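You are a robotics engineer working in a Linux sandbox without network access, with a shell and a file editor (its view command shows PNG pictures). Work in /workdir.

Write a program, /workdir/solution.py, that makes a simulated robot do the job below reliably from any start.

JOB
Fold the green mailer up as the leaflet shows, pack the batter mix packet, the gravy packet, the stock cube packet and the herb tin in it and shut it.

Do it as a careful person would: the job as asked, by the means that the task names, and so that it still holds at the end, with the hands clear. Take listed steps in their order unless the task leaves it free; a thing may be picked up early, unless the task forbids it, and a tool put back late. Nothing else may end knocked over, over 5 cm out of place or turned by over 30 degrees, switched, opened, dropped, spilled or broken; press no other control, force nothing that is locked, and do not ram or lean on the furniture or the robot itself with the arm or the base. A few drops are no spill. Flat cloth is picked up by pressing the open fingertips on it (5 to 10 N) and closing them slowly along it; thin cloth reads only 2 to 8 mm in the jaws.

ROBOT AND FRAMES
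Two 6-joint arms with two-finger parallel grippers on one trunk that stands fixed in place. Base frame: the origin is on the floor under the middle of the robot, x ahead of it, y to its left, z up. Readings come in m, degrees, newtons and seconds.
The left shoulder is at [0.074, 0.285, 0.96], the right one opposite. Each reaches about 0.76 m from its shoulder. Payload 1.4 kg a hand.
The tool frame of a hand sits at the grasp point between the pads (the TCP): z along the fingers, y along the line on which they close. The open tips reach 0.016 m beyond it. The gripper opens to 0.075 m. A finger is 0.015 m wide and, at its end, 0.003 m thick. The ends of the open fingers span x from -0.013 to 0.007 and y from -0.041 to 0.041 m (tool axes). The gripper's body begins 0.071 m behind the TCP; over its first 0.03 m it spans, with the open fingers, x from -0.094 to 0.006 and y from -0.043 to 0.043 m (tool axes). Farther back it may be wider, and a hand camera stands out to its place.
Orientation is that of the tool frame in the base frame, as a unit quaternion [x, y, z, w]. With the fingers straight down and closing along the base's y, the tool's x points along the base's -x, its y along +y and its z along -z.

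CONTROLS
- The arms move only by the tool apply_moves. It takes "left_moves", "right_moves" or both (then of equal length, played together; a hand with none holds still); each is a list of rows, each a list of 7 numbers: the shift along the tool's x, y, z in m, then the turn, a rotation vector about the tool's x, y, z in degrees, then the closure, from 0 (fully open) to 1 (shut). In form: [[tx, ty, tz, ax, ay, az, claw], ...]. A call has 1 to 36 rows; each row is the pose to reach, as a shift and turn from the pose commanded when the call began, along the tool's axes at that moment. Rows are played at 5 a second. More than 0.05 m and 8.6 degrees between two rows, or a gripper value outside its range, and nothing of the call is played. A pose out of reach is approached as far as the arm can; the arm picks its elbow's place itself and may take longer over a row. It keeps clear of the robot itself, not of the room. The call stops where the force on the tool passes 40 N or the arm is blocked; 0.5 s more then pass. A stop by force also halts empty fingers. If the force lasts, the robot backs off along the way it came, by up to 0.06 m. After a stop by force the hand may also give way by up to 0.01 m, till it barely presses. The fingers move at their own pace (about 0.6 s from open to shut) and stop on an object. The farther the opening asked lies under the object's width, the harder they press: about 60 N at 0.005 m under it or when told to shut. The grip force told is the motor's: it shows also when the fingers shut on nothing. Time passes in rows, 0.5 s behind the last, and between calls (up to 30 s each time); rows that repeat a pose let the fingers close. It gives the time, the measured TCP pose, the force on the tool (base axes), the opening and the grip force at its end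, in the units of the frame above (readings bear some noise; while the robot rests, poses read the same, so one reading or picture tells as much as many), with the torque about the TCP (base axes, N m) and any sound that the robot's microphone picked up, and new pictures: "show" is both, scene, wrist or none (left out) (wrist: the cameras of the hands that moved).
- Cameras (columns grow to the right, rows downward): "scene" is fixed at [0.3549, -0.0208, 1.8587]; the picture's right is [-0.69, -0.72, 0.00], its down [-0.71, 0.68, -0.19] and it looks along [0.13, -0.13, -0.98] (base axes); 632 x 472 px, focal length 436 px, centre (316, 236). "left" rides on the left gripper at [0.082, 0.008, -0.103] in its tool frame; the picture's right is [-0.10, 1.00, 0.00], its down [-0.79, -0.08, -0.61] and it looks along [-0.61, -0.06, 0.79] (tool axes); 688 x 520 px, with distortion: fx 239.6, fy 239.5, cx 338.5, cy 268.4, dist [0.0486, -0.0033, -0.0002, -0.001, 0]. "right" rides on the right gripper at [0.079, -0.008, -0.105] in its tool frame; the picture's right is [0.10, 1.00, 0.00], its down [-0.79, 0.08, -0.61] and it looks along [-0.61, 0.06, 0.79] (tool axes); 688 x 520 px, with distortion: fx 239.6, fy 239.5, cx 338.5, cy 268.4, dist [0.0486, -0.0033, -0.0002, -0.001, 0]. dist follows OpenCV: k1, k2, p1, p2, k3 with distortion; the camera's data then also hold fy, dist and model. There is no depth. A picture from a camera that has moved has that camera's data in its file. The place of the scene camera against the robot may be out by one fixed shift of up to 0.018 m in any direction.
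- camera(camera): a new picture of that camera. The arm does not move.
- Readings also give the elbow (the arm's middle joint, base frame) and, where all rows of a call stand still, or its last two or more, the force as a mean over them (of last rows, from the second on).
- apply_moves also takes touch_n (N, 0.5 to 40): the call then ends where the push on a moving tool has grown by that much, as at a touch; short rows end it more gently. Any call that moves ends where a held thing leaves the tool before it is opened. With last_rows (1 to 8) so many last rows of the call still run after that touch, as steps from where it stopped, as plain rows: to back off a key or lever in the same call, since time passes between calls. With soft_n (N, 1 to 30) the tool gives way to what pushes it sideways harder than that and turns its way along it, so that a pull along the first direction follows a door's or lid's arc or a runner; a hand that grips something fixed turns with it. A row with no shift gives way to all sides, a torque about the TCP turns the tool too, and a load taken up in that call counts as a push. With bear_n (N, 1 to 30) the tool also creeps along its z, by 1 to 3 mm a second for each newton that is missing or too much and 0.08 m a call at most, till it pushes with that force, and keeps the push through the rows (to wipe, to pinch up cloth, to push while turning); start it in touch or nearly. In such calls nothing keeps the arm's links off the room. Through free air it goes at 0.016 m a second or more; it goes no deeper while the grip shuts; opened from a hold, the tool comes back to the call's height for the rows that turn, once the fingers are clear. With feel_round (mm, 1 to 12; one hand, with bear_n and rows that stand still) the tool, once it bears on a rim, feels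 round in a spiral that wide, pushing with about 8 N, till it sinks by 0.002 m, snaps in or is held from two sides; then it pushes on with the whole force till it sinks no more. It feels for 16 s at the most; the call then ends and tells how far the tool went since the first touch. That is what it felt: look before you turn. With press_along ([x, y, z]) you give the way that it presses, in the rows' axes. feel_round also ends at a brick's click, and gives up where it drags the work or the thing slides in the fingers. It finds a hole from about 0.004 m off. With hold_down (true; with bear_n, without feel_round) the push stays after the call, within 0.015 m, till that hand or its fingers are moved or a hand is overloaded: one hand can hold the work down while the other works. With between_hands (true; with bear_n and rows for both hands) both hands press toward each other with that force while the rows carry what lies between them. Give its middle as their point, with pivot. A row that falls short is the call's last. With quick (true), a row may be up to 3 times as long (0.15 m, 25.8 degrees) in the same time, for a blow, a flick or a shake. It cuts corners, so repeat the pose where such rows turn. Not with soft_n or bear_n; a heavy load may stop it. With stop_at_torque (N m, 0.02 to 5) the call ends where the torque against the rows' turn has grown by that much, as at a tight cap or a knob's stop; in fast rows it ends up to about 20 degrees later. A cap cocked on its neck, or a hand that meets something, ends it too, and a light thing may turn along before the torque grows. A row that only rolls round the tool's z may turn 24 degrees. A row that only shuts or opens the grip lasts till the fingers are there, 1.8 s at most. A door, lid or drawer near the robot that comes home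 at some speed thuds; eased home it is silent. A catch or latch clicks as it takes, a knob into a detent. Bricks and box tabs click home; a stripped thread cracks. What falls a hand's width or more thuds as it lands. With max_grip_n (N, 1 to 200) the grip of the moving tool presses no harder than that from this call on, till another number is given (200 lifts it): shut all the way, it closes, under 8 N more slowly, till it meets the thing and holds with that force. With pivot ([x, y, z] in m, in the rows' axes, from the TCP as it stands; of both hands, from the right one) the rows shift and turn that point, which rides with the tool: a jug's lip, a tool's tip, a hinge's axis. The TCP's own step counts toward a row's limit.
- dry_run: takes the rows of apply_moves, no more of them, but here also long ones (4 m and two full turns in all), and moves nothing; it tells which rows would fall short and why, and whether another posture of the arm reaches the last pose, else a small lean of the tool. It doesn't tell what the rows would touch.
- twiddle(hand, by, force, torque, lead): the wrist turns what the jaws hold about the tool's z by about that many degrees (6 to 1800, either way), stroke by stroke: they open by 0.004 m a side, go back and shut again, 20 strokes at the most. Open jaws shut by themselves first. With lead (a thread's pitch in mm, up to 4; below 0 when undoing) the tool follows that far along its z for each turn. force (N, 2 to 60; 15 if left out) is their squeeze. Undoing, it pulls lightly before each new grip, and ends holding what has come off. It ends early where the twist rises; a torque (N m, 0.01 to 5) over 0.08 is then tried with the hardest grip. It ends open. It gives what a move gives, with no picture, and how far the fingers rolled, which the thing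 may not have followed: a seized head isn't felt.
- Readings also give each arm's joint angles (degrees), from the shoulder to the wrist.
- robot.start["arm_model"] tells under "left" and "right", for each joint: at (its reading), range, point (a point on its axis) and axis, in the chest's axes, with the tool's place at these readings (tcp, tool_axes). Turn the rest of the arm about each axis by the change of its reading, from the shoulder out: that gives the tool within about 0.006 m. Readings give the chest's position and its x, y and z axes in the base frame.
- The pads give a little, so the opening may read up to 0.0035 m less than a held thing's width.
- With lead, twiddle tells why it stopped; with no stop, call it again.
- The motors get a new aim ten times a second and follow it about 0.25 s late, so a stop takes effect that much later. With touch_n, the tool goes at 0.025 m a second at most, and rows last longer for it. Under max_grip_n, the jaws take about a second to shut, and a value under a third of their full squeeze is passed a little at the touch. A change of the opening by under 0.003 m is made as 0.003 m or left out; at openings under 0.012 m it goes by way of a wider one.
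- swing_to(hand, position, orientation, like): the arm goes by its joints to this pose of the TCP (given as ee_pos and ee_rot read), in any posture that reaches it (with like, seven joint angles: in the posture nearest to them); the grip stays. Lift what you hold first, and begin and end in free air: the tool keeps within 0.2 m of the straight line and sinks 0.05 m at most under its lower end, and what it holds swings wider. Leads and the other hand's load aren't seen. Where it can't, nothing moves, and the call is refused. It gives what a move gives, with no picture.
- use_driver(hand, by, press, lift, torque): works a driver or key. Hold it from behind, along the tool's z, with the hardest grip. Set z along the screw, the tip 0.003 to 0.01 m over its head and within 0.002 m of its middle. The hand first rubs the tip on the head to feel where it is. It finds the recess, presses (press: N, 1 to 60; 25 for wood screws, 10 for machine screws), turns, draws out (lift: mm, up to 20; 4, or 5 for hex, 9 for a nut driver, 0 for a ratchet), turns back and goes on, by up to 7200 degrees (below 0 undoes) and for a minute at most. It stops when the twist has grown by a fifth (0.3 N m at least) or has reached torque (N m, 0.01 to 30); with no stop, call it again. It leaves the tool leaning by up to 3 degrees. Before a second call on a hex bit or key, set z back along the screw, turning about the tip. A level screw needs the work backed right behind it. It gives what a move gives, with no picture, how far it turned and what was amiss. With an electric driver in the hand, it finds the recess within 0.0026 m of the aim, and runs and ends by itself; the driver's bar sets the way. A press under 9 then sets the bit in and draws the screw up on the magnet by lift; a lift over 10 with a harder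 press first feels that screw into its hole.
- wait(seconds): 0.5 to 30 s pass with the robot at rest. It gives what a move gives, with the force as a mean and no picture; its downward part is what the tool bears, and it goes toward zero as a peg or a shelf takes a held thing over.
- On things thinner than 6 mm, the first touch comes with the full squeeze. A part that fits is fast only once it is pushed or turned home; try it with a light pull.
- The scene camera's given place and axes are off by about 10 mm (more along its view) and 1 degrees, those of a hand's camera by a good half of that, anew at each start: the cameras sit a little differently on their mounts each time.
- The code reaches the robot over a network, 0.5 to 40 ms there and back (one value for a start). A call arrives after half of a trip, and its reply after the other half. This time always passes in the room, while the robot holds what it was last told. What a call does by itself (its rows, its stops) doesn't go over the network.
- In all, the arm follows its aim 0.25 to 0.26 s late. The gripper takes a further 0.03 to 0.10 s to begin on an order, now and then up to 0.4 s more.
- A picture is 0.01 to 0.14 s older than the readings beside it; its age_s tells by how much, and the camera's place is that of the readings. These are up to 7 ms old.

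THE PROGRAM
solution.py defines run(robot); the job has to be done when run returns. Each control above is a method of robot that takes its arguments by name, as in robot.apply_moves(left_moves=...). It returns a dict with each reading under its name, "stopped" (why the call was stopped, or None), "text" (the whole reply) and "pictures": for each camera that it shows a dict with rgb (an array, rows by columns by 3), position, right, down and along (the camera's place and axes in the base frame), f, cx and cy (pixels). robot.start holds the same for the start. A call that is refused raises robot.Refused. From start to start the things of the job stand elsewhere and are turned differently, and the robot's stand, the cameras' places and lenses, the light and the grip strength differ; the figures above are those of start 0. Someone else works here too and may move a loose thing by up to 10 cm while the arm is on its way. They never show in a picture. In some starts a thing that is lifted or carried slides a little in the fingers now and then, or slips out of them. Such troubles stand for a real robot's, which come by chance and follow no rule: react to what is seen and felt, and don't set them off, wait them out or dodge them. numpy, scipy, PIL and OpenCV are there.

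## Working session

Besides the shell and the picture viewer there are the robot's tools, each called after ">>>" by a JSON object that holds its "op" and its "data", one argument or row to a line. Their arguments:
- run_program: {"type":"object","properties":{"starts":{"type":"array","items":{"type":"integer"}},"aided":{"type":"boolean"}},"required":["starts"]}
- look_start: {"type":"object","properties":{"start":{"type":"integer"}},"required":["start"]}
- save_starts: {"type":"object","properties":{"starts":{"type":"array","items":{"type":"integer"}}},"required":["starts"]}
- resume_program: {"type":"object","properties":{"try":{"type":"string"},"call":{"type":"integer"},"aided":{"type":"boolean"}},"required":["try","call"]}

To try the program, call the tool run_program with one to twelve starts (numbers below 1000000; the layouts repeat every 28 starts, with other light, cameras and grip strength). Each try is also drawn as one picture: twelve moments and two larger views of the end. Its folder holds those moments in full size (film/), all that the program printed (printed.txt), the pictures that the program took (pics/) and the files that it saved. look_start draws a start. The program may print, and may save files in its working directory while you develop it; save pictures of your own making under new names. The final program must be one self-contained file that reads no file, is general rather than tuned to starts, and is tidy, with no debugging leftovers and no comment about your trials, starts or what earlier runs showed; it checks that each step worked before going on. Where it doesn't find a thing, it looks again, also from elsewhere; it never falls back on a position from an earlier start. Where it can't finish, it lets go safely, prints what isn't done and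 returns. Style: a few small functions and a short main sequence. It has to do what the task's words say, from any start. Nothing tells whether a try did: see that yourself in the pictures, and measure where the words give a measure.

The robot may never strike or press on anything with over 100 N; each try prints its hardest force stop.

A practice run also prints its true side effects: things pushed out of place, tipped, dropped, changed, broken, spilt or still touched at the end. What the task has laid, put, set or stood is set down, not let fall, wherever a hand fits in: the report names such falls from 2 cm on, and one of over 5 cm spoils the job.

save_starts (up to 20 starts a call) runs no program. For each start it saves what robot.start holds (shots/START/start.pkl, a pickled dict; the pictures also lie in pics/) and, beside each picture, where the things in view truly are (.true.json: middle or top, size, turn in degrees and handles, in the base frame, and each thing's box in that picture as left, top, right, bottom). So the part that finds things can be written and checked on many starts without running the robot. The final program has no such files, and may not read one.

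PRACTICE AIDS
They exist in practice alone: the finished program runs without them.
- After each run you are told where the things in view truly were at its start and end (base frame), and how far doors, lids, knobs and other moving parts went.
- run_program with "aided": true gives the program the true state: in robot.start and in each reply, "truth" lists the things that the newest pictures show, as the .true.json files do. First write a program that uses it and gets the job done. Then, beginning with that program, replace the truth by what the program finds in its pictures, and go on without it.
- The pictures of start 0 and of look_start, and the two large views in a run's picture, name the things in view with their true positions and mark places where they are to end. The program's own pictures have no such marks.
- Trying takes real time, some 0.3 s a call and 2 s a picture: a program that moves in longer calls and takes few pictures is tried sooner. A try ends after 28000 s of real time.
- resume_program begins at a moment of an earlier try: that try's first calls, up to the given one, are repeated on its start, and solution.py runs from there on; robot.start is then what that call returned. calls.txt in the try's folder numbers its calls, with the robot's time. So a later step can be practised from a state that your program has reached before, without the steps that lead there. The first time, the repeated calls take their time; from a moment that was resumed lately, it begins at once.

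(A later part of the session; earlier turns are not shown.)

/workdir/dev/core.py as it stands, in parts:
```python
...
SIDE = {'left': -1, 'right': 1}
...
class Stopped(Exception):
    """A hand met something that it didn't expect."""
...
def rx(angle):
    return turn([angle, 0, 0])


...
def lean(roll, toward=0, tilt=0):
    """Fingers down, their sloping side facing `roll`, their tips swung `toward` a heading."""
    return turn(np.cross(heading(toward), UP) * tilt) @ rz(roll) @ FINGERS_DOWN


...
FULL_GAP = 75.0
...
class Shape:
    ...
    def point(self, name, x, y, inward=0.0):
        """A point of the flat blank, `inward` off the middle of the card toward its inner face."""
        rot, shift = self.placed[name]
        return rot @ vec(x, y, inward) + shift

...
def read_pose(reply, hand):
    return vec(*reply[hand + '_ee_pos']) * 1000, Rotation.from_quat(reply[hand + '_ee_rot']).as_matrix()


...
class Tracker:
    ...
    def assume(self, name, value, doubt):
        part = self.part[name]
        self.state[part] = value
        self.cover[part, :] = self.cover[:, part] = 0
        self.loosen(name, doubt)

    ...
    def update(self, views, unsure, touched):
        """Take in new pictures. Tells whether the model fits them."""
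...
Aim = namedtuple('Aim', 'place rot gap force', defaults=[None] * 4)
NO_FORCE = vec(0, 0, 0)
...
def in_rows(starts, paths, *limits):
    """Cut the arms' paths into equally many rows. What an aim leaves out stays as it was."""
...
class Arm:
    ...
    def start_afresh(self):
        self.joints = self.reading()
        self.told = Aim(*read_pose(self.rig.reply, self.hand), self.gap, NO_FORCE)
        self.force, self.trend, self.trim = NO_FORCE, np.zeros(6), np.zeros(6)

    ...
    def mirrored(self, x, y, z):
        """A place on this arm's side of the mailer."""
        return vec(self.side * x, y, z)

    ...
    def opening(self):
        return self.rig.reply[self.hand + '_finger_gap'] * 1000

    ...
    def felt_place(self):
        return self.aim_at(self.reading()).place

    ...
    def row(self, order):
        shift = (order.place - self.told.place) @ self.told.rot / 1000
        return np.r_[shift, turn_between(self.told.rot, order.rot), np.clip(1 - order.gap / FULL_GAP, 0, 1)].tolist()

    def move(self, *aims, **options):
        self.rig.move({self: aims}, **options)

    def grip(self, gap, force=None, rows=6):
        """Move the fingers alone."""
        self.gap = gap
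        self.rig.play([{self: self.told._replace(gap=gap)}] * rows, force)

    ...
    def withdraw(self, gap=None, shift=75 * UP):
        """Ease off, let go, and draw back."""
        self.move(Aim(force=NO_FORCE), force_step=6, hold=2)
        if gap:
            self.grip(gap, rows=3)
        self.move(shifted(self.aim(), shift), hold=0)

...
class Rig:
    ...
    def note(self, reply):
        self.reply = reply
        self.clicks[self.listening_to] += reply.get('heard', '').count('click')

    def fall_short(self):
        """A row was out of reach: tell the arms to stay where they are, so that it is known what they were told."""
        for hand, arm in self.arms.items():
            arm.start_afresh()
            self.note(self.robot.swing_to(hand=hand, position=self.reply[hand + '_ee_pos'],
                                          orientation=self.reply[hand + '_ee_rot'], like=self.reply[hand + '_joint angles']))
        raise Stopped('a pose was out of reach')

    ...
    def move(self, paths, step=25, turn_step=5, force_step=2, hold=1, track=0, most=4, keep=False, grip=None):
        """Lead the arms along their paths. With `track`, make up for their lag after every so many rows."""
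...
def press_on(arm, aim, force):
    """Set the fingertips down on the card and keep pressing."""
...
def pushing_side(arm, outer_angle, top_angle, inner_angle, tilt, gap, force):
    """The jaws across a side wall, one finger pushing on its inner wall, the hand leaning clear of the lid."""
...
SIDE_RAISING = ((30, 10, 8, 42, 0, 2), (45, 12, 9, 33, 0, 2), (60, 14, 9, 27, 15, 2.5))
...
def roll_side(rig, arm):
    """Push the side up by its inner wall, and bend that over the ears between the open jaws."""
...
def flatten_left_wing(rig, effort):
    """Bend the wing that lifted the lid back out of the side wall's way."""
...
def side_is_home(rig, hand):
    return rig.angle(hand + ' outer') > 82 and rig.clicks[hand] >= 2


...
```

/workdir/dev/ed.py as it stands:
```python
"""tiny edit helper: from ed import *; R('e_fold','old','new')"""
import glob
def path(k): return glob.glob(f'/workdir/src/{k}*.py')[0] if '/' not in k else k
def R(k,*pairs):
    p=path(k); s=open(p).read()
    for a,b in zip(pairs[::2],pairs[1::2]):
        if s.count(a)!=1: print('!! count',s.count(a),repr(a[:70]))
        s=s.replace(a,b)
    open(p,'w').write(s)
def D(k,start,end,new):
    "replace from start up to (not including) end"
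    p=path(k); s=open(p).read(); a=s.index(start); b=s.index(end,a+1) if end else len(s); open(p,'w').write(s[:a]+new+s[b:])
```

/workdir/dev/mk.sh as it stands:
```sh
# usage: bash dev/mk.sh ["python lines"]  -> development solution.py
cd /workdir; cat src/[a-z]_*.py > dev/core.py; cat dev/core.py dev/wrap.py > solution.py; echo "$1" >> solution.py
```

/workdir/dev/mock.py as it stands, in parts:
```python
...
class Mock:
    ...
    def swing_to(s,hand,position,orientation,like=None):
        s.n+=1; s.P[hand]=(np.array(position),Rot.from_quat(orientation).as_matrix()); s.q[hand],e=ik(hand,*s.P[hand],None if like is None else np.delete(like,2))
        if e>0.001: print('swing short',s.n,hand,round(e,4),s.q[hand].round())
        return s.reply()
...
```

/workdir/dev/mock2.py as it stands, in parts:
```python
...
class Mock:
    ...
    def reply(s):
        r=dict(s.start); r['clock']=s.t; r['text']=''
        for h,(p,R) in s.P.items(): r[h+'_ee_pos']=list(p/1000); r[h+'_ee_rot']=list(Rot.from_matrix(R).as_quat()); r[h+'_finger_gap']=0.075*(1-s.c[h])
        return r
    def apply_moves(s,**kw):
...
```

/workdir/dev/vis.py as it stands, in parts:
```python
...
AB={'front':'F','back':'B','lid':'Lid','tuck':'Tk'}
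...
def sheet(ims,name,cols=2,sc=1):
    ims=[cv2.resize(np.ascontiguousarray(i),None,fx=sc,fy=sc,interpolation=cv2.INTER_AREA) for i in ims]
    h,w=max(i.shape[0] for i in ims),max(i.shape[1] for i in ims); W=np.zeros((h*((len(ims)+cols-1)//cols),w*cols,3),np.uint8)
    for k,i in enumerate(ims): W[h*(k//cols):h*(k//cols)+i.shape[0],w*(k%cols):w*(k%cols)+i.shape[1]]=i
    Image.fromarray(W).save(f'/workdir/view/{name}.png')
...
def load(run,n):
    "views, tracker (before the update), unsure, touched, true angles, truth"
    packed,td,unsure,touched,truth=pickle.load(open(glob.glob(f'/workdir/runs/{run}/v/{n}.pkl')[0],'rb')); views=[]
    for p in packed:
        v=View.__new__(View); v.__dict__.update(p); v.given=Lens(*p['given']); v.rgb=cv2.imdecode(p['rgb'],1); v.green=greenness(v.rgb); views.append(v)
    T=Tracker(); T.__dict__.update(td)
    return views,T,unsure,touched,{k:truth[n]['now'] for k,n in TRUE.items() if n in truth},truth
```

```bash
cd /workdir; cut -c1-190 runs/095_start9/log.txt | head -150
```

```text
== #266 fold_side right 0 t=390 real=0
== #266 crease_outer_wall right 0 t=390 real=0
#268 LOOK l 0.86 d(-1 1 -1) err(6 -9 -1)
#270 grip_front l(-45 -65 42) e(0 2 1) F(0 0 1) g38 
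#271 grip l(-44 -64 42) e(1 3 0) F(0 0 1) g2 M+(0 3 0 t0)
#272 grip_front l(-46 -65 41) e(-1 2 -1) F(-1 0 11) g2 
#274 LOOK r 0.91 d(2 -3 1) err(8 -7 -2)
     #275 r(268 -39 20) e(4 -4 -4) F(2 0 1) g0
     #276 r(263 -36 10) e(1 -1 -1) F(0 0 1) g0
#276 crease_outer_wall r(263 -36 10) e(1 -1 -1) F(0 0 1) g0 
#279 tip_up l(-41 -56 80) e(1 -2 0) F(0 -1 0) g2 M+(2 -3 0 t17) 
     #280 r(236 -33 13) e(-1 2 4) F(1 -1 2) g0 M+(-1 0 0 t17)
     #281 r(226 -31 7) e(5 4 -1) F(4 -1 1) g0 M+(-9 -1 1 t16) F=91
#281 crease_outer_wall r(226 -31 7) e(5 4 -1) F(4 -1 1) g0 M+(0 0 0 t16) 
     #282 r(222 -33 24) e(3 2 -1) F(2 1 -2) g0 l(-49 -78 41) e(-7 -5 -1) F(-3 1 14) g2 M+(1 -3 0 t0) RO=10 RT=6 RI=6
#282 crease_outer_wall r(222 -33 24) e(3 2 -1) F(2 1 -2) g0 l(-49 -78 41) e(-7 -5 -1) F(-3 1 14) g2 
     #283 r(205 -34 55) e(-2 1 4) F(2 0 -2) g0 RO=19 RT=13 RI=12
     #284 r(191 -34 77) e(-3 -1 3) F(3 0 0) g0 RO=32
     #285 r(175 -32 90) e(-2 -4 0) F(2 0 -1) g0 RO=44 RT=10 RI=10
     #286 r(155 -23 100) e(-1 -5 -3) F(1 -1 -1) g15 RFe=88 RO=62 RT=8 RI=7
     #287 r(157 -20 100) e(1 -2 -3) F(1 -2 -1) g15
     #288 r(158 -19 100) e(2 -1 -3) F(0 0 -2) g15
#288 crease_outer_wall r(158 -19 100) e(2 -1 -3) F(0 0 -2) g15 
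     #289 r(263 -28 116) e(-2 2 -4) F(0 0 -1) g0 RT=1 RI=1
#289 crease_outer_wall r(263 -28 116) e(-2 2 -4) F(0 0 -1) g0 
#290 travel<stand_back r(202 -43 146) e(2 -3 -4) F(1 -1 -1) g0 RO=29 
#292 LOOK sr 0.79 at(374 185 -90) err(5 -8 -1) RO~29/29
== #292 hold_back_upright 0 t=427 real=102
#293 withdraw<let_go l(-41 -62 42) e(-4 0 0) F(-1 1 0) g2 M+(2 4 0 t0) F=89 
#297 LOOK l 0.94 d(-3 -2 2) err(5 -10 -1)
#300 hold_back_upright l(-109 46 46) e(-1 2 0) F(-1 -2 0) g34 
#301 grip l(-109 49 48) e(-1 5 2) F(0 -2 1) g3 M+(-5 3 1 t0) LBe=90
#307 hold_back_upright l(-109 22 27) e(0 0 2) F(0 -4 15) g3 B=89 LW=23 
#308 hold_back_upright l(-109 22 26) e(0 0 0) F(-1 0 10) g2 
#309 hold_back_upright l(-109 19 25) e(0 -3 -1) F(-1 1 12) g2 
#312 LOOK sr 0.81 at(382 187 -89) err(6 -9 -2) B~89/89
#314 LOOK r 0.92 d(0 -1 0) err(6 -9 -2)
     #315 r(260 -39 13) e(3 -4 -2) F(1 0 -1) g0
#315 roll_side r(260 -39 13) e(3 -4 -2) F(1 0 -1) g0 
     #316 r(240 -41 12) e(1 -6 0) F(2 -1 0) g0 RO=25
     #317 r(223 -35 10) e(1 0 0) F(1 -2 2) g0
     #318 r(212 -32 29) e(-3 3 2) F(0 0 -1) g0
     #319 r(206 -34 44) e(-3 1 1) F(0 0 -1) g0 RO=30
     #320 r(199 -33 64) e(-4 2 4) F(1 0 -1) g0 RO=38
     #321 r(191 -34 77) e(-3 -1 3) F(0 0 -1) g0 RO=44
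     #322 r(181 -30 86) e(-1 -1 0) F(1 -1 -1) g0 RO=49 RT=4
     #323 r(175 -24 91) e(5 0 -4) F(1 -1 0) g6 RO=55 RI=4
     #324 r(155 -21 101) e(-1 -3 -2) F(1 -1 0) g15 RO=66 RT=5
     #325 r(142 -17 103) e(1 -4 -3) F(1 -1 -1) g25 RO=76
     #326 r(126 -10 106) e(1 -1 0) F(1 -1 0) g34 RBe=89 RO=87
     #327 r(109 -6 100) e(2 1 -3) F(6 -2 2) g42 RFe=90 RO=90 RT=18 RI=13
     #328 r(102 -6 91) e(1 1 -2) F(4 -2 3) g53 RT=36
     #329 r(97 -6 82) e(3 1 0) F(2 -3 1) g59 RT=52
     #330 r(94 -7 67) e(3 0 -2) F(2 -1 3) g65 RT=76
     #331 r(97 -7 51) e(7 0 -5) F(1 -1 2) g65 RT=98
     #332 r(95 -7 47) e(1 1 2) F(0 -2 2) g65 RI=16
     #333 r(96 -7 39) e(-4 3 6) F(1 -2 2) g58 RI=33
     #334 r(104 -8 30) e(0 4 3) F(0 0 1) g33 RI=64
#334 roll_side r(104 -8 30) e(0 4 3) F(0 0 1) g33 
#335 seat_side r(100 -7 32) e(-4 5 0) F(3 -2 1) g21 M+(2 2 1 t0) RT=94 RI=69 
#336 seat_side r(100 -7 32) e(-4 5 0) F(4 -2 3) g21 
#337 seat_side r(100 -7 33) e(-4 5 1) F(5 -2 3) g21 RT=90 RI=74 
#338 seat_side r(100 -7 33) e(-4 5 1) F(5 -1 3) g20 RT=87 RI=77 
   !#339 right hand out of reach, approached as f row 1 (row 1: the arm can't take that pose from this posture; short by 0.0 m and 3.0 degrees)
#344 withdraw<let_go l(-103 24 103) e(0 6 3) F(0 -1 -1) g29 LFe=83 LBe=85 RI=80 
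#347 withdraw<let_go r(99 -4 109) e(-1 1 0) F(1 0 -2) g46 M+(-11 -9 -7 t0) RBe=84 RO=51 RT=56 RI=46 
#352 LOOK slr 0.75 at(377 195 -95) err(7 -11 -1) B~71/89 RO~90/51
== #352 fold_side right 1 t=504 real=257
== #352 hold_back_upright 0 t=504 real=257
#353 travel<approach l(-109 8 109) e(0 0 1) F(-1 2 -1) g34 B=70 
#354 LOOK l 0.88 d(-1 2 2) err(7 -12 -1)
#356 hold_back_upright l(-109 32 37) e(0 -4 -4) F(0 -2 1) g34 
#357 grip l(-109 35 39) e(0 -1 -2) F(0 -1 1) g3 M+(-3 1 1 t0) LBe=90
#362 hold_back_upright l(-110 22 26) e(-1 0 1) F(0 -1 10) g3 B=86 
#363 hold_back_upright l(-110 22 26) e(0 0 0) F(-1 2 9) g2 
#364 hold_back_upright l(-109 19 24) e(0 -3 -2) F(0 3 14) g2 
#367 LOOK sr 0.85 at(379 198 -94) err(8 -11 -1) B~87/86 RFe~82/89 RO~89/50
#369 LOOK r 0.79 d(1 1 0) err(8 -10 -1)
     #370 r(250 -43 51) e(3 -8 -2) F(0 -1 1) g0
#370 roll_side r(250 -43 51) e(3 -8 -2) F(0 -1 1) g0 
     #371 r(233 -40 48) e(3 -5 -2) F(0 0 1) g0
     #372 r(213 -36 49) e(1 -1 1) F(1 -1 0) g0
     #373 r(195 -30 69) e(-9 5 7) F(-1 0 0) g0
     #374 r(186 -32 80) e(-7 1 6) F(0 0 -1) g0
     #375 r(180 -28 88) e(-3 1 3) F(0 1 -2) g0
     #376 r(172 -24 93) e(2 1 -2) F(0 0 -2) g6
     #377 r(153 -18 105) e(-3 1 2) F(0 1 -2) g15
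     #378 r(143 -17 104) e(2 -5 -2) F(2 0 0) g25
     #379 r(128 -10 99) e(4 -1 -7) F(2 -1 0) g34
     #380 r(109 -9 99) e(2 -2 -4) F(2 -1 0) g42
     #381 r(105 -10 84) e(5 -4 -9) F(3 -1 0) g54
     #382 r(103 -8 76) e(9 -2 -5) F(3 -1 1) g60 RO=46 RT=67 RI=51
     #383 r(101 -8 73) e(10 -1 5) F(5 -2 7) g64
     #384 r(102 -6 70) e(11 1 14) F(6 -5 15) g67 RO=42 RT=79 RI=39
     #385 r(118 -6 43) e(25 2 -2) F(3 0 4) g67 RBe=80 RO=13 RT=93
     #386 r(115 -6 16) e(14 4 -17) F(5 -1 6) g59 RFe=94 RBe=84 RO=-0 RT=109 RI=74
     #387 r(98 -20 15) e(-6 -8 -13) F(2 -1 0) g32 RO=2
#387 roll_side r(98 -20 15) e(-6 -8 -13) F(2 -1 0) g32 
#388 seat_side r(105 -16 23) e(1 -4 -9) F(1 0 0) g2 RFe=90 RT=97 RI=86 
#389 grip r(105 -16 22) e(1 -4 -10) F(1 0 0) g18 RO=7
#390 seat_side r(108 -16 23) e(3 -6 -15) F(-1 1 -1) g18 
#391 grip r(106 -15 24) e(1 -5 -14) F(0 0 0) g2 RO=5 RT=94 RI=90
#392 seat_side r(106 -15 22) e(1 -5 0) F(0 0 2) g2 RO=7 
#395 withdraw<seat_side r(97 -9 100) e(-8 1 3) F(0 0 0) g38 RO=10 
#397 LOOK r 0.58 d(0 -2 -1) err(10 -10 -3)
#399 press_on<seat_side r(103 -5 79) e(1 0 -1) F(1 1 0) g38 
#402 press_on<seat_side r(107 -8 61) e(5 -3 -9) F(3 -2 1) g38 
#403 press_on<seat_side r(108 -10 57) e(6 -5 -13) F(1 1 14) g38 RBe=86 RO=12 
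#404 withdraw<seat_side r(106 -8 61) e(4 -3 -9) F(1 -1 4) g38 RFe=92 
#408 LOOK sr 0.75 at(378 198 -94) err(6 -10 -2) RO~12/12
== #408 fold_side right 2 t=577 real=409
```

```bash
cd /workdir; sed -n '334,342p' runs/095_start9/calls.txt | cut -c1-700; grep -h "out of reach" runs/09[0-5]*/log.txt | cut -c1-200 | sed -E 's/#[0-9]+//' | sort | uniq -c | sort -rn | head -20
```

```text
334 478.3 s apply_moves
335 480.4 s apply_moves
336 482.4 s apply_moves
337 484.3 s apply_moves
338 486.2 s apply_moves
339 487.4 s apply_moves
340 488.2 s swing_to
341 488.9 s swing_to
342 490.1 s apply_moves
      2    ! right hand out of reach, approached as f row 1 (row 1: the arm would meet the robot's body; short by 0.009 m and 2.0 degrees)
      2    ! right hand out of reach, approached as f row 1 (row 1: the arm would meet the robot's body; short by 0.007 m and 1.0 degrees)
      1    ! right hand out of reach, approached as f row 7 (row 7: the arm would meet the robot's body; short by 0.007 m and 0.0 degrees)
      1    ! right hand out of reach, approached as f row 5 (row 5: the arm would meet the other arm; short by 0.003 m and 1.0 degrees)
      1    ! right hand out of reach, approached as f row 3 (row 3: the arm would meet the robot's body; short by 0.003 m and 0.0 degrees)
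      1    ! right hand out of reach, approached as f row 3 (row 3: the arm would meet the other arm; short by 0.005 m and 0.0 degrees)
      1    ! right hand out of reach, approached as f row 2 (row 2: the arm would meet the robot's body; short by 0.01 m and 5.0 degrees)
      1    ! right hand out of reach, approached as f row 2 (row 2: the arm would meet the robot's body; short by 0.01 m and 1.0 degrees)
      1    ! right hand out of reach, approached as f row 2 (row 2: the arm would meet the robot's body; short by 0.009 m and 4.0 degrees)
      1    ! right hand out of reach, approached as f row 2 (row 2: the arm would meet the robot's body; short by 0.009 m and 2.0 degrees)
      1    ! right hand out of reach, approached as f row 2 (row 2: the arm would meet the other arm; short by 0.009 m and 0.0 degrees)
      1    ! right hand out of reach, approached as f row 2 (row 2: the arm would meet the other arm; short by 0.006 m and 1.0 degrees)
      1    ! right hand out of reach, approached as f row 1 (row 1: the arm would meet the robot's body; short by 0.027 m and 5.0 degrees)
      1    ! right hand out of reach, approached as f row 1 (row 1: the arm would meet the robot's body; short by 0.021 m and 6.0 degrees)
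      1    ! right hand out of reach, approached as f row 1 (row 1: the arm would meet the robot's body; short by 0.019 m and 1.0 degrees)
      1    ! right hand out of reach, approached as f row 1 (row 1: the arm would meet the robot's body; short by 0.017 m and 2.0 degrees)
      1    ! right hand out of reach, approached as f row 1 (row 1: the arm would meet the robot's body; short by 0.017 m and 1.0 degrees)
      1    ! right hand out of reach, approached as f row 1 (row 1: the arm would meet the robot's body; short by 0.013 m and 2.0 degrees)
      1    ! right hand out of reach, approached as f row 1 (row 1: the arm would meet the robot's body; short by 0.011 m and 2.0 degrees)
      1    ! right hand out of reach, approached as f row 1 (row 1: the arm would meet the robot's body; short by 0.01 m and 2.0 degrees)
```

```bash
cd /workdir/dev; python3 - <<'E'
from ed import *
D('d','    def fall_short(','    def move(self, paths','''    def send(self, orders, grip):
        """Send rows of orders. Gives those that were left undone, and why."""
        paths = {arm: [row[arm] for row in orders] for arm in orders[0]}
        orders = in_rows({arm: arm.told for arm in paths}, paths, 48, 8.4, 1)
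        while orders:
            moves = {arm.hand + '_moves': [arm.row(row[arm]) for row in orders[:36]] for arm in paths}
            self.note(self.robot.apply_moves(**moves, **{'max_grip_n': grip} if grip else {}))
            trouble = self.reply['stopped'] or ''.join(re.findall('out of reach.*', self.reply['text']))
            if trouble:
                rows = [*map(int, re.findall(r'row (\\d+)', trouble)), len(orders)]
                return orders[min(rows) - 1:], trouble
            for arm in paths:
                arm.told = orders[:36][-1][arm]
            orders = orders[36:]
        return [], None

    def play(self, orders, grip=None):
        """Play rows of orders, going on after a passing hitch: card that gives in the jaws reads as a lost grip."""
        for _ in range(4):
            wanted = {arm: arm.told for arm in self.arms.values()}
            orders, trouble = self.send(orders, grip)
            if not trouble:
                return
            if self.reply['stopped']:
                orders = [{**wanted, **row} for row in orders]
            else:
                for arm in orders[0]:
                    arm.stay()
            for arm, order in orders[0].items():
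                arm.told = Aim(*read_pose(self.reply, arm.hand), order.gap, NO_FORCE)
            if 'left the tool' not in trouble and 'out of reach' not in trouble:
                break
        for arm in orders[0]:
            arm.start_afresh()
        raise Stopped(trouble)

''')
R('d','''    def crowding(self''','''    def stay(self):
        """Tell the arm to stay where it is, so that it is known again what it was last told."""
        read = [self.rig.reply[self.hand + name] for name in ('_ee_pos', '_ee_rot', '_joint angles')]
        self.rig.robot.swing_to(hand=self.hand, position=read[0], orientation=read[1], like=read[2])

    def crowding(self''')
D('e','def seat_side(','def flatten_left_wing(','''def astride_wall(arm, height, tilt, gap):
    return Aim(arm.mirrored(103, -12, height), rx(28) @ lean(90, 90 + 90 * arm.side, tilt), gap, NO_FORCE)


def squeeze_side(arm):
    """Squeeze the doubled wall, rocking the jaws to ease its tabs over the floor. Tells whether it has closed."""
    for squeeze in (25, 25, 35, 45):
        arm.move(astride_wall(arm, 25, -4, 32), step=4)
        if arm.felt_place()[2] > 45:
            return False
        arm.grip(0, squeeze, rows=4)
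        arm.move(astride_wall(arm, 27, 9, 0), astride_wall(arm, 27, 0, 0), turn_step=2.5, hold=2)
        if arm.opening() < 12:
            return arm.opening() > 6
    return False


def seat_side(rig, arm):
    """Stroke the closed wall down between the jaws, and press on its top, till both tabs have clicked."""
    for part, angle in (('outer', 90), ('top', 81), ('inner', 98)):
        rig.tracker.assume(f'{arm.hand} {part}', angle, 3)
    arm.grip(18, rows=3)
    arm.move(astride_wall(arm, 38, 0, 18), step=10, track=2)
    arm.grip(0, 8)
    arm.move(astride_wall(arm, 22, 0, 0), step=2, hold=2)
    arm.withdraw(gap=38)
    if rig.clicks[arm.hand] < 2:
        press_on(arm, Aim(arm.mirrored(102, -5, 70), lean(180, 90 + 90 * arm.side, 20), 38), 16)
        arm.withdraw()


''')
D('e','''    roll_side(rig, arm)
    if arm.felt''','def side_is_home(','''    roll_side(rig, arm)
    if squeeze_side(arm):
        seat_side(rig, arm)
    else:
        arm.withdraw(FULL_GAP, arm.mirrored(50, 0, 75))


''')
R('e','''    arm.move(under, *(pushing_side(arm, *row) for row in SIDE_RAISING + SIDE''','''    for part in ('outer', 'top', 'inner'):
        rig.tracker.assume(f'{arm.hand} {part}', 50, 8)
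    rig.unsure.append(arm.hand + ' outer')
    arm.move(under, *(pushing_side(arm, *row) for row in SIDE_RAISING + SIDE''')
E
cd ..; bash dev/mk.sh "RESUME='/workdir/runs/092_start9/st/266.pkl'; STOP=r' [2]\$|fold_side .* 1'; VERBOSE=('squeeze_side',)"
```

```text
(no output)
```

>>> {"op": "resume_program", "data": {
  "try": "092_start9",
  "call": 266,
  "aided": true
}}

```text
start 9: the program ran to its end; ended at 472 s after 63 calls; force stops 0; side effects: kit box left back ear is still touched; kit box left front ear is still touched; picture: runs/096_start9/film.png
truly, at the start (base frame, m): green mailer middle [0.304, 0.133, 0.741], turned -74.0 degrees; batter mix packet middle [0.22, -0.234, 0.755], turned 101.0 degrees; green mailer inside top [0.307, 0.134, 0.743], turned -74.0 degrees; gravy packet middle [0.293, -0.224, 0.754], turned 96.0 degrees; stock cube packet middle [0.366, -0.213, 0.753], turned 100.0 degrees; herb tin middle [0.44, -0.202, 0.754], turned 95.0 degrees; green mailer front wall middle [0.209, 0.105, 0.741], turned to 0.0 degrees (shut 90.0, open 0.0); green mailer right front ear middle [0.248, -0.024, 0.741], turned to -0.0 degrees (shut 90.0, open 0.0); green mailer right outer wall middle [0.343, -0.003, 0.741], turned to 0.0 degrees (shut 90.0, open 0.0); small steel tray middle [0.327, -0.219, 0.746], turned 98.0 degrees; green mailer right wall top middle [0.353, -0.037, 0.741], turned to 0.0 degrees (shut 90.0, open 0.0); green mailer back wall middle [0.399, 0.161, 0.741], turned to -0.0 degrees (shut 90.0, open 0.0); green mailer right inner wall middle [0.363, -0.071, 0.741], turned to 0.0 degrees (shut 90.0, open 0.0); green mailer right back ear middle [0.435, 0.031, 0.741], turned to 0.0 degrees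 (shut 90.0, open 0.0); green mailer left front ear middle [0.172, 0.234, 0.741], turned to -0.0 degrees (shut 90.0, open 0.0); green mailer left outer wall middle [0.264, 0.268, 0.741], turned to 0.0 degrees (shut 90.0, open 0.0)
truly, at the end (base frame, m): green mailer middle [0.374, 0.195, 0.742], turned -87.0 degrees; batter mix packet middle [0.22, -0.234, 0.755], turned 101.0 degrees; green mailer inside top [0.378, 0.195, 0.743], turned -87.0 degrees; gravy packet middle [0.293, -0.224, 0.754], turned 96.0 degrees; stock cube packet middle [0.366, -0.213, 0.753], turned 100.0 degrees; herb tin middle [0.44, -0.202, 0.754], turned 95.0 degrees; green mailer left back ear middle [0.407, 0.302, 0.776], turned to 88.7 degrees (shut 90.0, open 0.0); green mailer left front ear middle [0.329, 0.301, 0.774], turned to 83.3 degrees (shut 90.0, open 0.0); green mailer left outer wall middle [0.365, 0.335, 0.742], turned to 0.2 degrees (shut 90.0, open 0.0); green mailer left wall top middle [0.363, 0.371, 0.742], turned to 0.0 degrees (shut 90.0, open 0.0); green mailer left lid wing middle [0.435, 0.317, 0.873], turned to 25.9 degrees (shut 90.0, open 0.0); green mailer left inner wall middle [0.361, 0.406, 0.742], turned to 0.0 degrees (shut 90.0, open 0.0); green mailer back wall middle [0.443, 0.199, 0.774], turned to 84.4 degrees (shut 90.0, open 0.0); green mailer right inner wall middle [0.386, -0.003, 0.794], turned to 1.2 degrees (shut 90.0, open 0.0); green mailer front wall middle [0.306, 0.191, 0.774], turned to 88.0 degrees (shut 90.0, open 0.0); green mailer right wall top middle [0.384, 0.027, 0.776], turned to 1.2 degrees (shut 90.0, open 0.0)
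truly, parts that move: green mailer front wall turns from 90 (shut) to 0 (open) degrees: 0 at the start, 0 to 90.5 on the way, 88 at the end; green mailer right front ear turns from 90 (shut) to 0 (open) degrees: -0 at the start, -0 to 88 on the way, 87.9 at the end; green mailer right outer wall turns from 90 (shut) to 0 (open) degrees: 0 at the start, 0 to 63.3 on the way, 30.3 at the end; green mailer right wall top turns from 90 (shut) to 0 (open) degrees: 0 at the start, -0.7 to 12.8 on the way, 1.2 at the end; green mailer back wall turns from 90 (shut) to 0 (open) degrees: -0 at the start, -0 to 84.7 on the way, 84.4 at the end; green mailer right inner wall turns from 90 (shut) to 0 (open) degrees: 0 at the start, -0.5 to 11.9 on the way, 1.2 at the end; green mailer right back ear turns from 90 (shut) to 0 (open) degrees: 0 at the start, 0 to 83.5 on the way, 83.5 at the end; green mailer left front ear turns from 90 (shut) to 0 (open) degrees: -0 at the start, -0 to 87.4 on the way, 83.3 at the end
== #329 hold_back_upright 2 t=472 real=158
```

```bash
cd /workdir; cut -c1-190 runs/096_start9/log.txt | sed -n '28,200p'
```

```text
#316 LOOK l 0.95 d(-1 1 1) err(6 -10 -1)
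#318 hold_back_upright l(-107 31 37) e(1 -3 -3) F(0 -1 1) g34 
#319 grip l(-108 32 37) e(0 -2 -2) F(0 -2 1) g3 M+(-2 1 1 t0) LBe=89
#324 hold_back_upright l(-108 24 26) e(0 3 3) F(1 -5 16) g3 B=84 
#325 hold_back_upright l(-107 23 25) e(1 -1 0) F(0 -4 9) g2 M+(0 2 0 t0) 
#326 hold_back_upright l(-107 21 25) e(1 -3 -1) F(1 -1 11) g2 
#329 LOOK sr 0.85 at(379 185 -88) err(5 -10 -1) B~85/84
== #329 hold_back_upright 2 t=472 real=158
```

```bash
cd /workdir; cut -c1-190 runs/096_start9/log.txt | sed -n '3,28p'; grep -h "hold_back_upright" runs/09[1-3]*/log.txt | grep -v "^==" | cut -c1-150 | head -30
```

```text
#268 LOOK l 0.87 d(-1 1 -1) err(6 -9 -1)
#270 grip_front l(-45 -65 42) e(0 2 1) F(0 0 0) g38 
#271 grip l(-44 -64 42) e(1 3 0) F(0 0 0) g2 M+(0 3 0 t0)
#272 grip_front l(-45 -65 41) e(0 2 0) F(1 2 12) g2 
#274 LOOK r 0.93 d(2 -3 1) err(8 -8 -2)
#276 crease_outer_wall r(262 -36 10) e(0 -1 -1) F(1 0 1) g0 
#279 tip_up l(-42 -57 80) e(1 -2 0) F(0 -1 1) g2 M+(2 -3 0 t17) 
#281 crease_outer_wall r(227 -36 5) e(5 -1 -3) F(3 -2 2) g0 M+(-5 -2 1 t17) F=90 
#282 crease_outer_wall r(222 -37 23) e(2 -2 -2) F(0 0 -2) g0 l(-47 -78 41) e(-4 -5 0) F(-2 0 14) g2 M+(-1 -2 0 t0) RO=11 RT=6 RI=6 
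#288 crease_outer_wall r(157 -19 103) e(0 -1 1) F(2 -1 -1) g15 RFe=88 RO=63 
#289 crease_outer_wall r(263 -29 116) e(-2 1 -4) F(-1 1 -1) g0 RT=1 RI=1 
#290 travel<stand_back r(201 -43 145) e(1 -3 -5) F(0 0 -2) g0 RO=30 
#292 LOOK sr 0.87 at(374 182 -91) err(5 -8 -2) RO~31/30
== #292 hold_back_upright 0 t=427 real=86
#293 withdraw<let_go l(-42 -65 42) e(-1 -2 0) F(0 1 1) g2 M+(2 2 0 t0) 
#295 withdraw<let_go l(-42 -57 117) e(-1 6 1) F(-1 0 0) g30 F=88 
#297 LOOK l 0.95 d(-2 1 2) err(5 -9 -2)
#299 hold_back_upright l(-109 41 43) e(-1 -3 -3) F(0 -1 0) g34 
#300 grip l(-110 43 43) e(-1 -1 -3) F(-1 -1 1) g3 M+(-6 2 0 t0) LBe=90
#306 hold_back_upright l(-109 20 26) e(-1 -2 1) F(-2 -4 15) g3 M+(1 -2 1 t0) B=82 
#307 hold_back_upright l(-109 20 26) e(0 -1 0) F(-1 3 8) g2 
#308 hold_back_upright l(-109 15 23) e(0 -5 -2) F(-1 2 12) g2 
#311 LOOK sr 0.81 at(376 185 -89) err(5 -8 -1) B~82/82
== #311 hold_back_upright 1 t=451 real=125
#314 withdraw<let_go l(-103 30 108) e(0 8 7) F(-1 -1 0) g29 B=73 LFe=83 LBe=85 
#316 LOOK l 0.95 d(-1 1 1) err(6 -10 -1)
#416 hold_back_upright l(-109 50 49) e(-1 3 2) F(0 -1 0) g34 
#421 hold_back_upright l(-107 20 25) e(1 -6 -4) F(1 1 3) g3 LW=25 
#422 hold_back_upright l(-106 17 24) e(2 -8 -6) F(0 -3 14) g2 
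#494 hold_back_upright l(-110 36 39) e(-2 4 1) F(0 -1 1) g34 
#499 hold_back_upright l(-107 34 36) e(2 8 6) F(1 1 10) g3 RFe=144 RI=38 
#500 hold_back_upright l(-108 32 35) e(0 6 5) F(1 -6 20) g2 F=56 RFe=75 RO=62 RT=53 RI=25 
#567 hold_back_upright l(-108 38 42) e(0 1 1) F(0 -2 1) g34 
#572 hold_back_upright l(-107 24 27) e(1 -2 -3) F(0 2 3) g3 LW=21 
#573 hold_back_upright l(-107 21 25) e(1 -5 -5) F(1 -3 15) g2 
#645 hold_back_upright l(-108 36 40) e(0 0 -1) F(1 -2 0) g34 
#650 hold_back_upright l(-107 23 29) e(0 -3 -1) F(1 -1 6) g3 
#651 hold_back_upright l(-106 20 26) e(2 -5 -3) F(1 -4 18) g2 
#331 hold_back_upright l(-108 42 44) e(0 -4 -3) F(0 -1 0) g34 
#336 hold_back_upright l(-107 23 28) e(1 -3 -2) F(0 1 4) g3 B=82 
#337 hold_back_upright l(-106 20 26) e(3 -5 -4) F(0 -3 16) g2 
#417 hold_back_upright l(-108 36 40) e(0 0 -1) F(-1 -1 0) g34 
#422 hold_back_upright l(-107 22 27) e(1 -4 -3) F(1 -1 5) g3 
#423 hold_back_upright l(-105 22 25) e(4 -4 -5) F(1 -4 16) g2 
#497 hold_back_upright l(-110 37 40) e(-2 2 0) F(0 1 0) g34 
#502 hold_back_upright l(-110 24 30) e(-2 -1 0) F(-2 1 5) g3 B=86 
#503 hold_back_upright l(-109 24 28) e(-1 -2 -2) F(-2 -2 15) g2 
#303 hold_back_upright l(-107 46 45) e(1 -2 -3) F(-1 -1 1) g34 
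#310 hold_back_upright l(-107 16 22) e(1 -6 -3) F(0 -2 7) g3 M+(3 -4 1 t0) B=90 LW=19 
#311 hold_back_upright l(-108 15 20) e(-1 -2 -2) F(0 2 9) g3 B=92 Lid=-1 LW=17 
#312 hold_back_upright l(-108 14 19) e(-1 -2 -3) F(0 2 10) g3 
#271 hold_back_upright l(-108 47 48) e(0 3 2) F(0 -1 1) g34 
#278 hold_back_upright l(-110 18 23) e(-1 -4 -2) F(0 -2 8) g3 M+(1 -2 1 t0) B=92 Lid=-1 LW=18 
#279 hold_back_upright l(-110 17 23) e(0 -1 0) F(0 1 6) g3 
#280 hold_back_upright l(-109 14 20) e(1 -4 -3) F(-1 1 14) g3 
```

```bash
cd /workdir/dev; python3 - <<'E'
from vis import *
ims=[]
for n in (316,329):
    views,T,u,t,A,tr=load('096_start9',n); T.update(views,u,t)
    ims+=[v.rgb if v.camera=='scene' else v.rgb[::-1,::-1] for v in views]
    print({AB[k]:v for k,v in A.items()})
sheet(ims,'hb',cols=2)
E
```

```text
{'F': 88.0, 'B': 73.0, 'Lid': 0.3, 'Tk': -1.2, 'LFe': 83.2, 'LBe': 85.3, 'LW': 25.9, 'LO': 0.0, 'LT': 0.0, 'LI': 0.0, 'RFe': 87.9, 'RBe': 83.5, 'RW': 0.0, 'RO': 30.3, 'RT': 1.2, 'RI': 1.3}
{'F': 88.0, 'B': 84.4, 'Lid': 0.3, 'Tk': -1.2, 'LFe': 83.3, 'LBe': 88.7, 'LW': 25.9, 'LO': 0.2, 'LT': 0.0, 'LI': 0.0, 'RFe': 87.9, 'RBe': 83.5, 'RW': 0.0, 'RO': 30.3, 'RT': 1.2, 'RI': 1.2}
```

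View /workdir/view/hb.png

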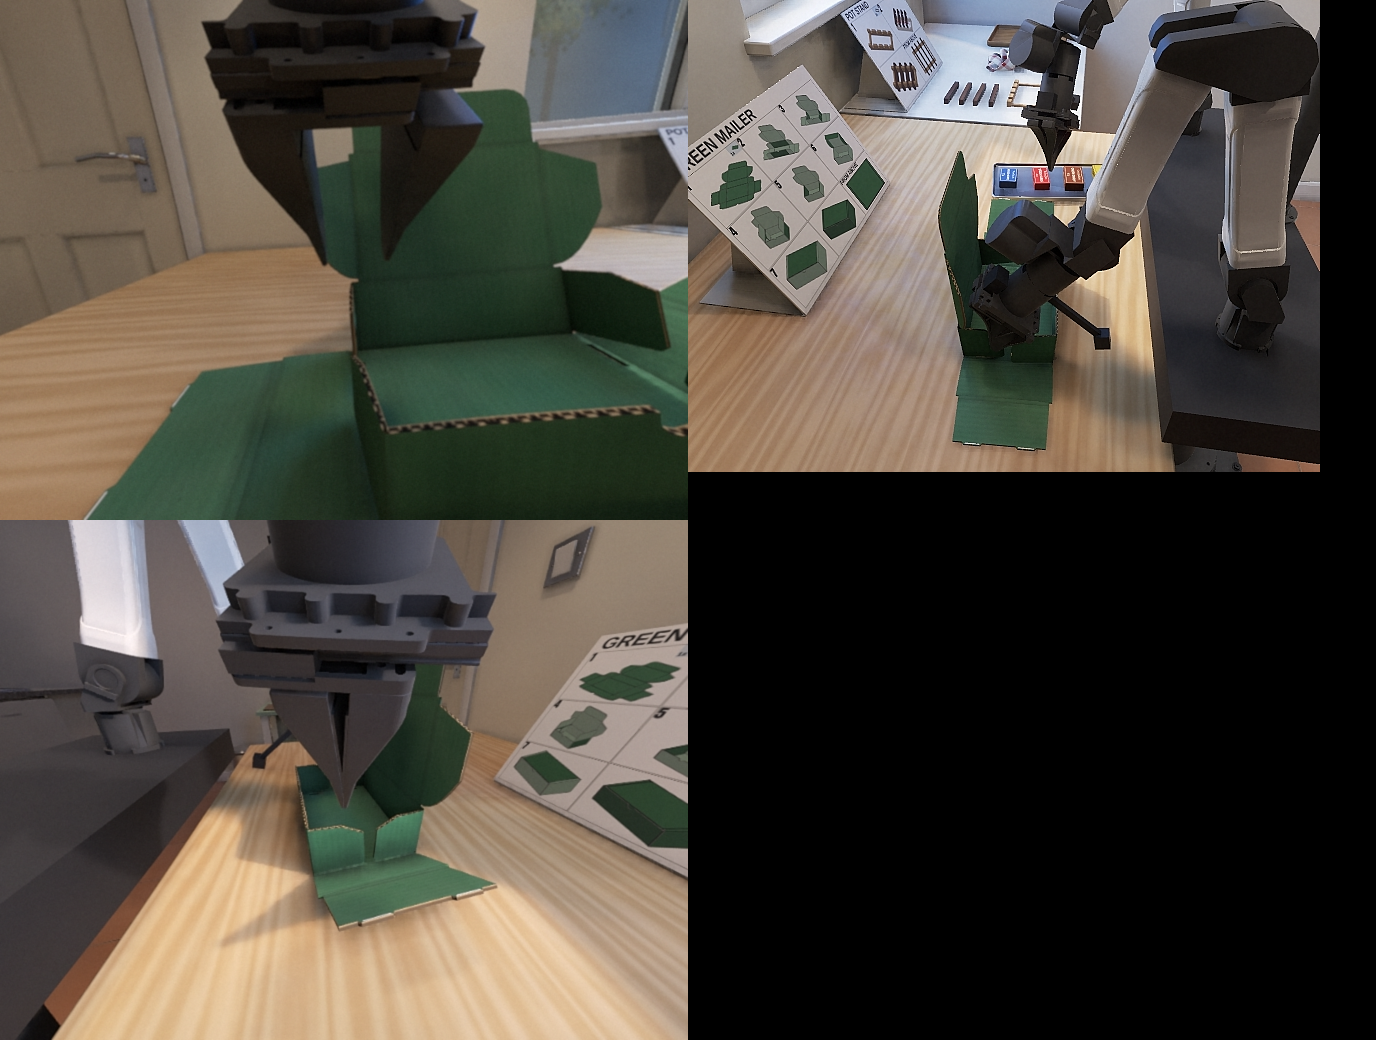

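```bash
cd /workdir/dev; python3 - <<'E'
from ed import *
R('e',"point('left back ear', -147, 93.5)","point('left back ear', -146, 103)")
E
cd ..; bash dev/mk.sh "RESUME='/workdir/runs/092_start9/st/266.pkl'; STOP=r' [2]\$|fold_side .* 1'; VERBOSE=('squeeze_side',)"
```

```text
(no output)
```

>>> {"op": "resume_program", "data": {
  "try": "092_start9",
  "call": 266,
  "aided": true
}}

```text
start 9: the program ran to its end; ended at 543 s after 118 calls; force stops 0; side effects: kit box left back ear is still touched; kit box left dust is still touched; picture: runs/097_start9/film.png
truly, at the start (base frame, m): green mailer middle [0.304, 0.133, 0.741], turned -74.0 degrees; batter mix packet middle [0.22, -0.234, 0.755], turned 101.0 degrees; green mailer inside top [0.307, 0.134, 0.743], turned -74.0 degrees; gravy packet middle [0.293, -0.224, 0.754], turned 96.0 degrees; stock cube packet middle [0.366, -0.213, 0.753], turned 100.0 degrees; herb tin middle [0.44, -0.202, 0.754], turned 95.0 degrees; green mailer front wall middle [0.209, 0.105, 0.741], turned to 0.0 degrees (shut 90.0, open 0.0); green mailer right front ear middle [0.248, -0.024, 0.741], turned to -0.0 degrees (shut 90.0, open 0.0); green mailer right outer wall middle [0.343, -0.003, 0.741], turned to 0.0 degrees (shut 90.0, open 0.0); small steel tray middle [0.327, -0.219, 0.746], turned 98.0 degrees; green mailer right wall top middle [0.353, -0.037, 0.741], turned to 0.0 degrees (shut 90.0, open 0.0); green mailer back wall middle [0.399, 0.161, 0.741], turned to -0.0 degrees (shut 90.0, open 0.0); green mailer right inner wall middle [0.363, -0.071, 0.741], turned to 0.0 degrees (shut 90.0, open 0.0); green mailer right back ear middle [0.435, 0.031, 0.741], turned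 to 0.0 degrees (shut 90.0, open 0.0); green mailer left front ear middle [0.172, 0.234, 0.741], turned to -0.0 degrees (shut 90.0, open 0.0); green mailer left outer wall middle [0.264, 0.268, 0.741], turned to 0.0 degrees (shut 90.0, open 0.0)
truly, at the end (base frame, m): green mailer middle [0.357, 0.192, 0.742], turned -83.0 degrees; batter mix packet middle [0.22, -0.234, 0.755], turned 101.0 degrees; green mailer inside top [0.361, 0.193, 0.743], turned -83.0 degrees; gravy packet middle [0.293, -0.224, 0.754], turned 96.0 degrees; stock cube packet middle [0.366, -0.213, 0.753], turned 100.0 degrees; herb tin middle [0.44, -0.202, 0.754], turned 95.0 degrees; green mailer left back ear middle [0.38, 0.302, 0.772], turned to 86.2 degrees (shut 90.0, open 0.0); green mailer left outer wall middle [0.341, 0.332, 0.742], turned to 0.3 degrees (shut 90.0, open 0.0); green mailer left front ear middle [0.307, 0.294, 0.774], turned to 85.6 degrees (shut 90.0, open 0.0); green mailer left wall top middle [0.336, 0.368, 0.742], turned to 0.0 degrees (shut 90.0, open 0.0); green mailer left inner wall middle [0.332, 0.403, 0.742], turned to 0.0 degrees (shut 90.0, open 0.0); green mailer left lid wing middle [0.405, 0.319, 0.873], turned to 13.5 degrees (shut 90.0, open 0.0); green mailer back wall middle [0.422, 0.2, 0.774], turned to 92.0 degrees (shut 90.0, open 0.0); green mailer front wall middle [0.289, 0.184, 0.774], turned to 87.6 degrees (shut 90.0, open 0.0); green mailer right wall top middle [0.375, 0.035, 0.788], turned to 39.0 degrees (shut 90.0, open 0.0); green mailer right inner wall middle [0.372, 0.062, 0.807], turned to 69.2 degrees (shut 90.0, open 0.0)
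truly, parts that move: green mailer front wall turns from 90 (shut) to 0 (open) degrees: 0 at the start, 0 to 90.8 on the way, 87.6 at the end; green mailer right front ear turns from 90 (shut) to 0 (open) degrees: -0 at the start, -0 to 90.3 on the way, 83.6 at the end; green mailer right outer wall turns from 90 (shut) to 0 (open) degrees: 0 at the start, 0 to 90.4 on the way, 37.5 at the end; green mailer right wall top turns from 90 (shut) to 0 (open) degrees: 0 at the start, -0.9 to 70.4 on the way, 39 at the end; green mailer back wall turns from 90 (shut) to 0 (open) degrees: -0 at the start, -0 to 92 on the way, 92 at the end; green mailer right inner wall turns from 90 (shut) to 0 (open) degrees: 0 at the start, -0.7 to 116.6 on the way, 69.2 at the end; green mailer right back ear turns from 90 (shut) to 0 (open) degrees: 0 at the start, 0 to 90 on the way, 88.4 at the end; green mailer left front ear turns from 90 (shut) to 0 (open) degrees: -0 at the start, -0 to 87.4 on the way, 85.6 at the end
Stopped in hold_back_upright: out of reach, approached as far as the arm can: row 2 (row 2: the arm would meet the robot's body; short by 0.008 m and 1.0 degrees)
== #384 fold_side right 1 t=542 real=299
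```

```bash
cd /workdir; cut -c1-190 runs/097_start9/log.txt | sed -n '16,200p'
```

```text
== #292 hold_back_upright 0 t=427 real=82
#295 withdraw<let_go l(-42 -56 117) e(-2 6 1) F(0 -1 -1) g30 F=88 
#297 LOOK l 0.96 d(0 3 2) err(6 -9 -1)
#299 hold_back_upright l(-108 49 52) e(1 0 -1) F(1 -1 2) g34 
#300 grip l(-108 52 54) e(0 3 0) F(0 -1 0) g3 M+(-2 2 1 t0) LBe=90
#306 hold_back_upright l(-108 16 30) e(0 -7 -4) F(2 -3 12) g3 M+(1 -2 1 t0) B=92 Lid=-2 LW=18 
#307 hold_back_upright l(-107 15 30) e(1 -1 0) F(1 0 14) g2 
   !#308 left hand out of reach, approached as fa row 3 (row 3: the arm would meet the robot's body; short by 0.008 m and 2.0 degrees)
   !#310 left hand out of reach, approached as fa row 2 (row 2: the arm would meet the robot's body; short by 0.009 m and 2.0 degrees)
   !#312 left hand out of reach, approached as fa row 2 (row 2: the arm would meet the robot's body; short by 0.011 m and 2.0 degrees)
   !#314 left hand out of reach, approached as fa row 2 (row 2: the arm would meet the robot's body; short by 0.008 m and 1.0 degrees)
#315 hold_back_upright l(-106 14 29) e(0 0 0) F(1 1 14) g2 
#318 withdraw<let_go l(-106 22 109) e(0 8 5) F(-1 0 -1) g29 B=73 LBe=85 
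#319 travel<stand_back l(-170 -12 166) e(0 -2 -4) F(2 -2 0) g0 RO=27 
#323 LOOK slr 0.89 at(374 183 -88) err(5 -9 -1)
== #323 hold_back_upright 1 t=465 real=135
#325 LOOK l 0.93 d(-2 1 2) err(5 -10 -1)
#327 hold_back_upright l(-108 39 48) e(0 -1 -1) F(-1 0 1) g34 
#328 grip l(-108 42 50) e(1 3 1) F(-1 -1 1) g3 M+(-2 2 1 t0) LBe=89
#333 hold_back_upright l(-108 23 34) e(0 2 3) F(0 -1 8) g3 B=90 RO=18 
#334 hold_back_upright l(-108 23 34) e(0 -1 0) F(-1 0 7) g3 
#335 hold_back_upright l(-108 17 29) e(0 -6 -5) F(1 2 9) g3 RO=15 
#338 LOOK sr 0.84 at(374 184 -87) err(5 -11 -2) B~91/91
#340 LOOK r 0.95 d(1 0 -1) err(5 -11 -2)
#341 roll_side r(261 -39 10) e(4 -4 -3) F(1 1 1) g0 
#360 roll_side r(104 -7 30) e(0 5 2) F(0 -1 2) g41 M+(-2 -3 2 t0) RBe=90 RO=90 RT=70 RI=91 
     #361 r(94 -9 27) e(-9 3 2) F(3 -1 1) g33 LBe=87 RI=87
#361 squeeze_side r(94 -9 27) e(-9 3 2) F(3 -1 1) g33 
#362 grip r(101 -13 26) e(-2 -1 1) F(4 -4 2) g9 M+(-1 -3 -1 t0) RFe=90 RT=68 RI=112
     #363 r(106 -16 26) e(3 -4 -1) F(4 -2 2) g9 M+(5 -7 2 t0) RT=64 RI=116
#363 squeeze_side r(106 -16 26) e(3 -4 -1) F(4 -2 2) g9 
#364 grip r(103 -15 26) e(0 -3 -1) F(0 -2 1) g18 RI=108
#366 seat_side r(103 -14 34) e(0 -2 -4) F(-1 1 -2) g18 RT=62 
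#367 grip r(106 -17 35) e(3 -5 -3) F(-1 0 0) g9 RI=117
#368 seat_side r(106 -18 28) e(3 -6 6) F(2 -1 4) g9 
#371 withdraw<seat_side r(98 -12 98) e(-5 0 1) F(1 0 0) g38 RO=52 RT=39 RI=70 
#372 travel<approach r(120 -6 145) e(5 -1 -3) F(3 -2 0) g38 LW=10 
#373 LOOK r 0.64 d(-15 8 0) err(6 -23 -1)
#375 press_on<seat_side r(102 -3 79) e(0 2 -1) F(0 0 0) g38 
   !#378 the right forearm leant on something, up 
#378 press_on<seat_side r(102 -4 68) e(0 1 -2) F(1 2 3) g38 RO=50 RT=43 RI=77 
#379 press_on<seat_side r(113 -7 58) e(11 -2 -12) F(2 3 15) g38 RFe=84 RO=38 RT=53 RI=71 
#381 withdraw<seat_side r(101 3 148) e(-1 8 3) F(0 0 0) g38 LW=14 RT=39 
#384 LOOK sr 0.74 at(362 182 -85) err(5 -10 -2) RO~41/38
== #384 fold_side right 1 t=542 real=299
```

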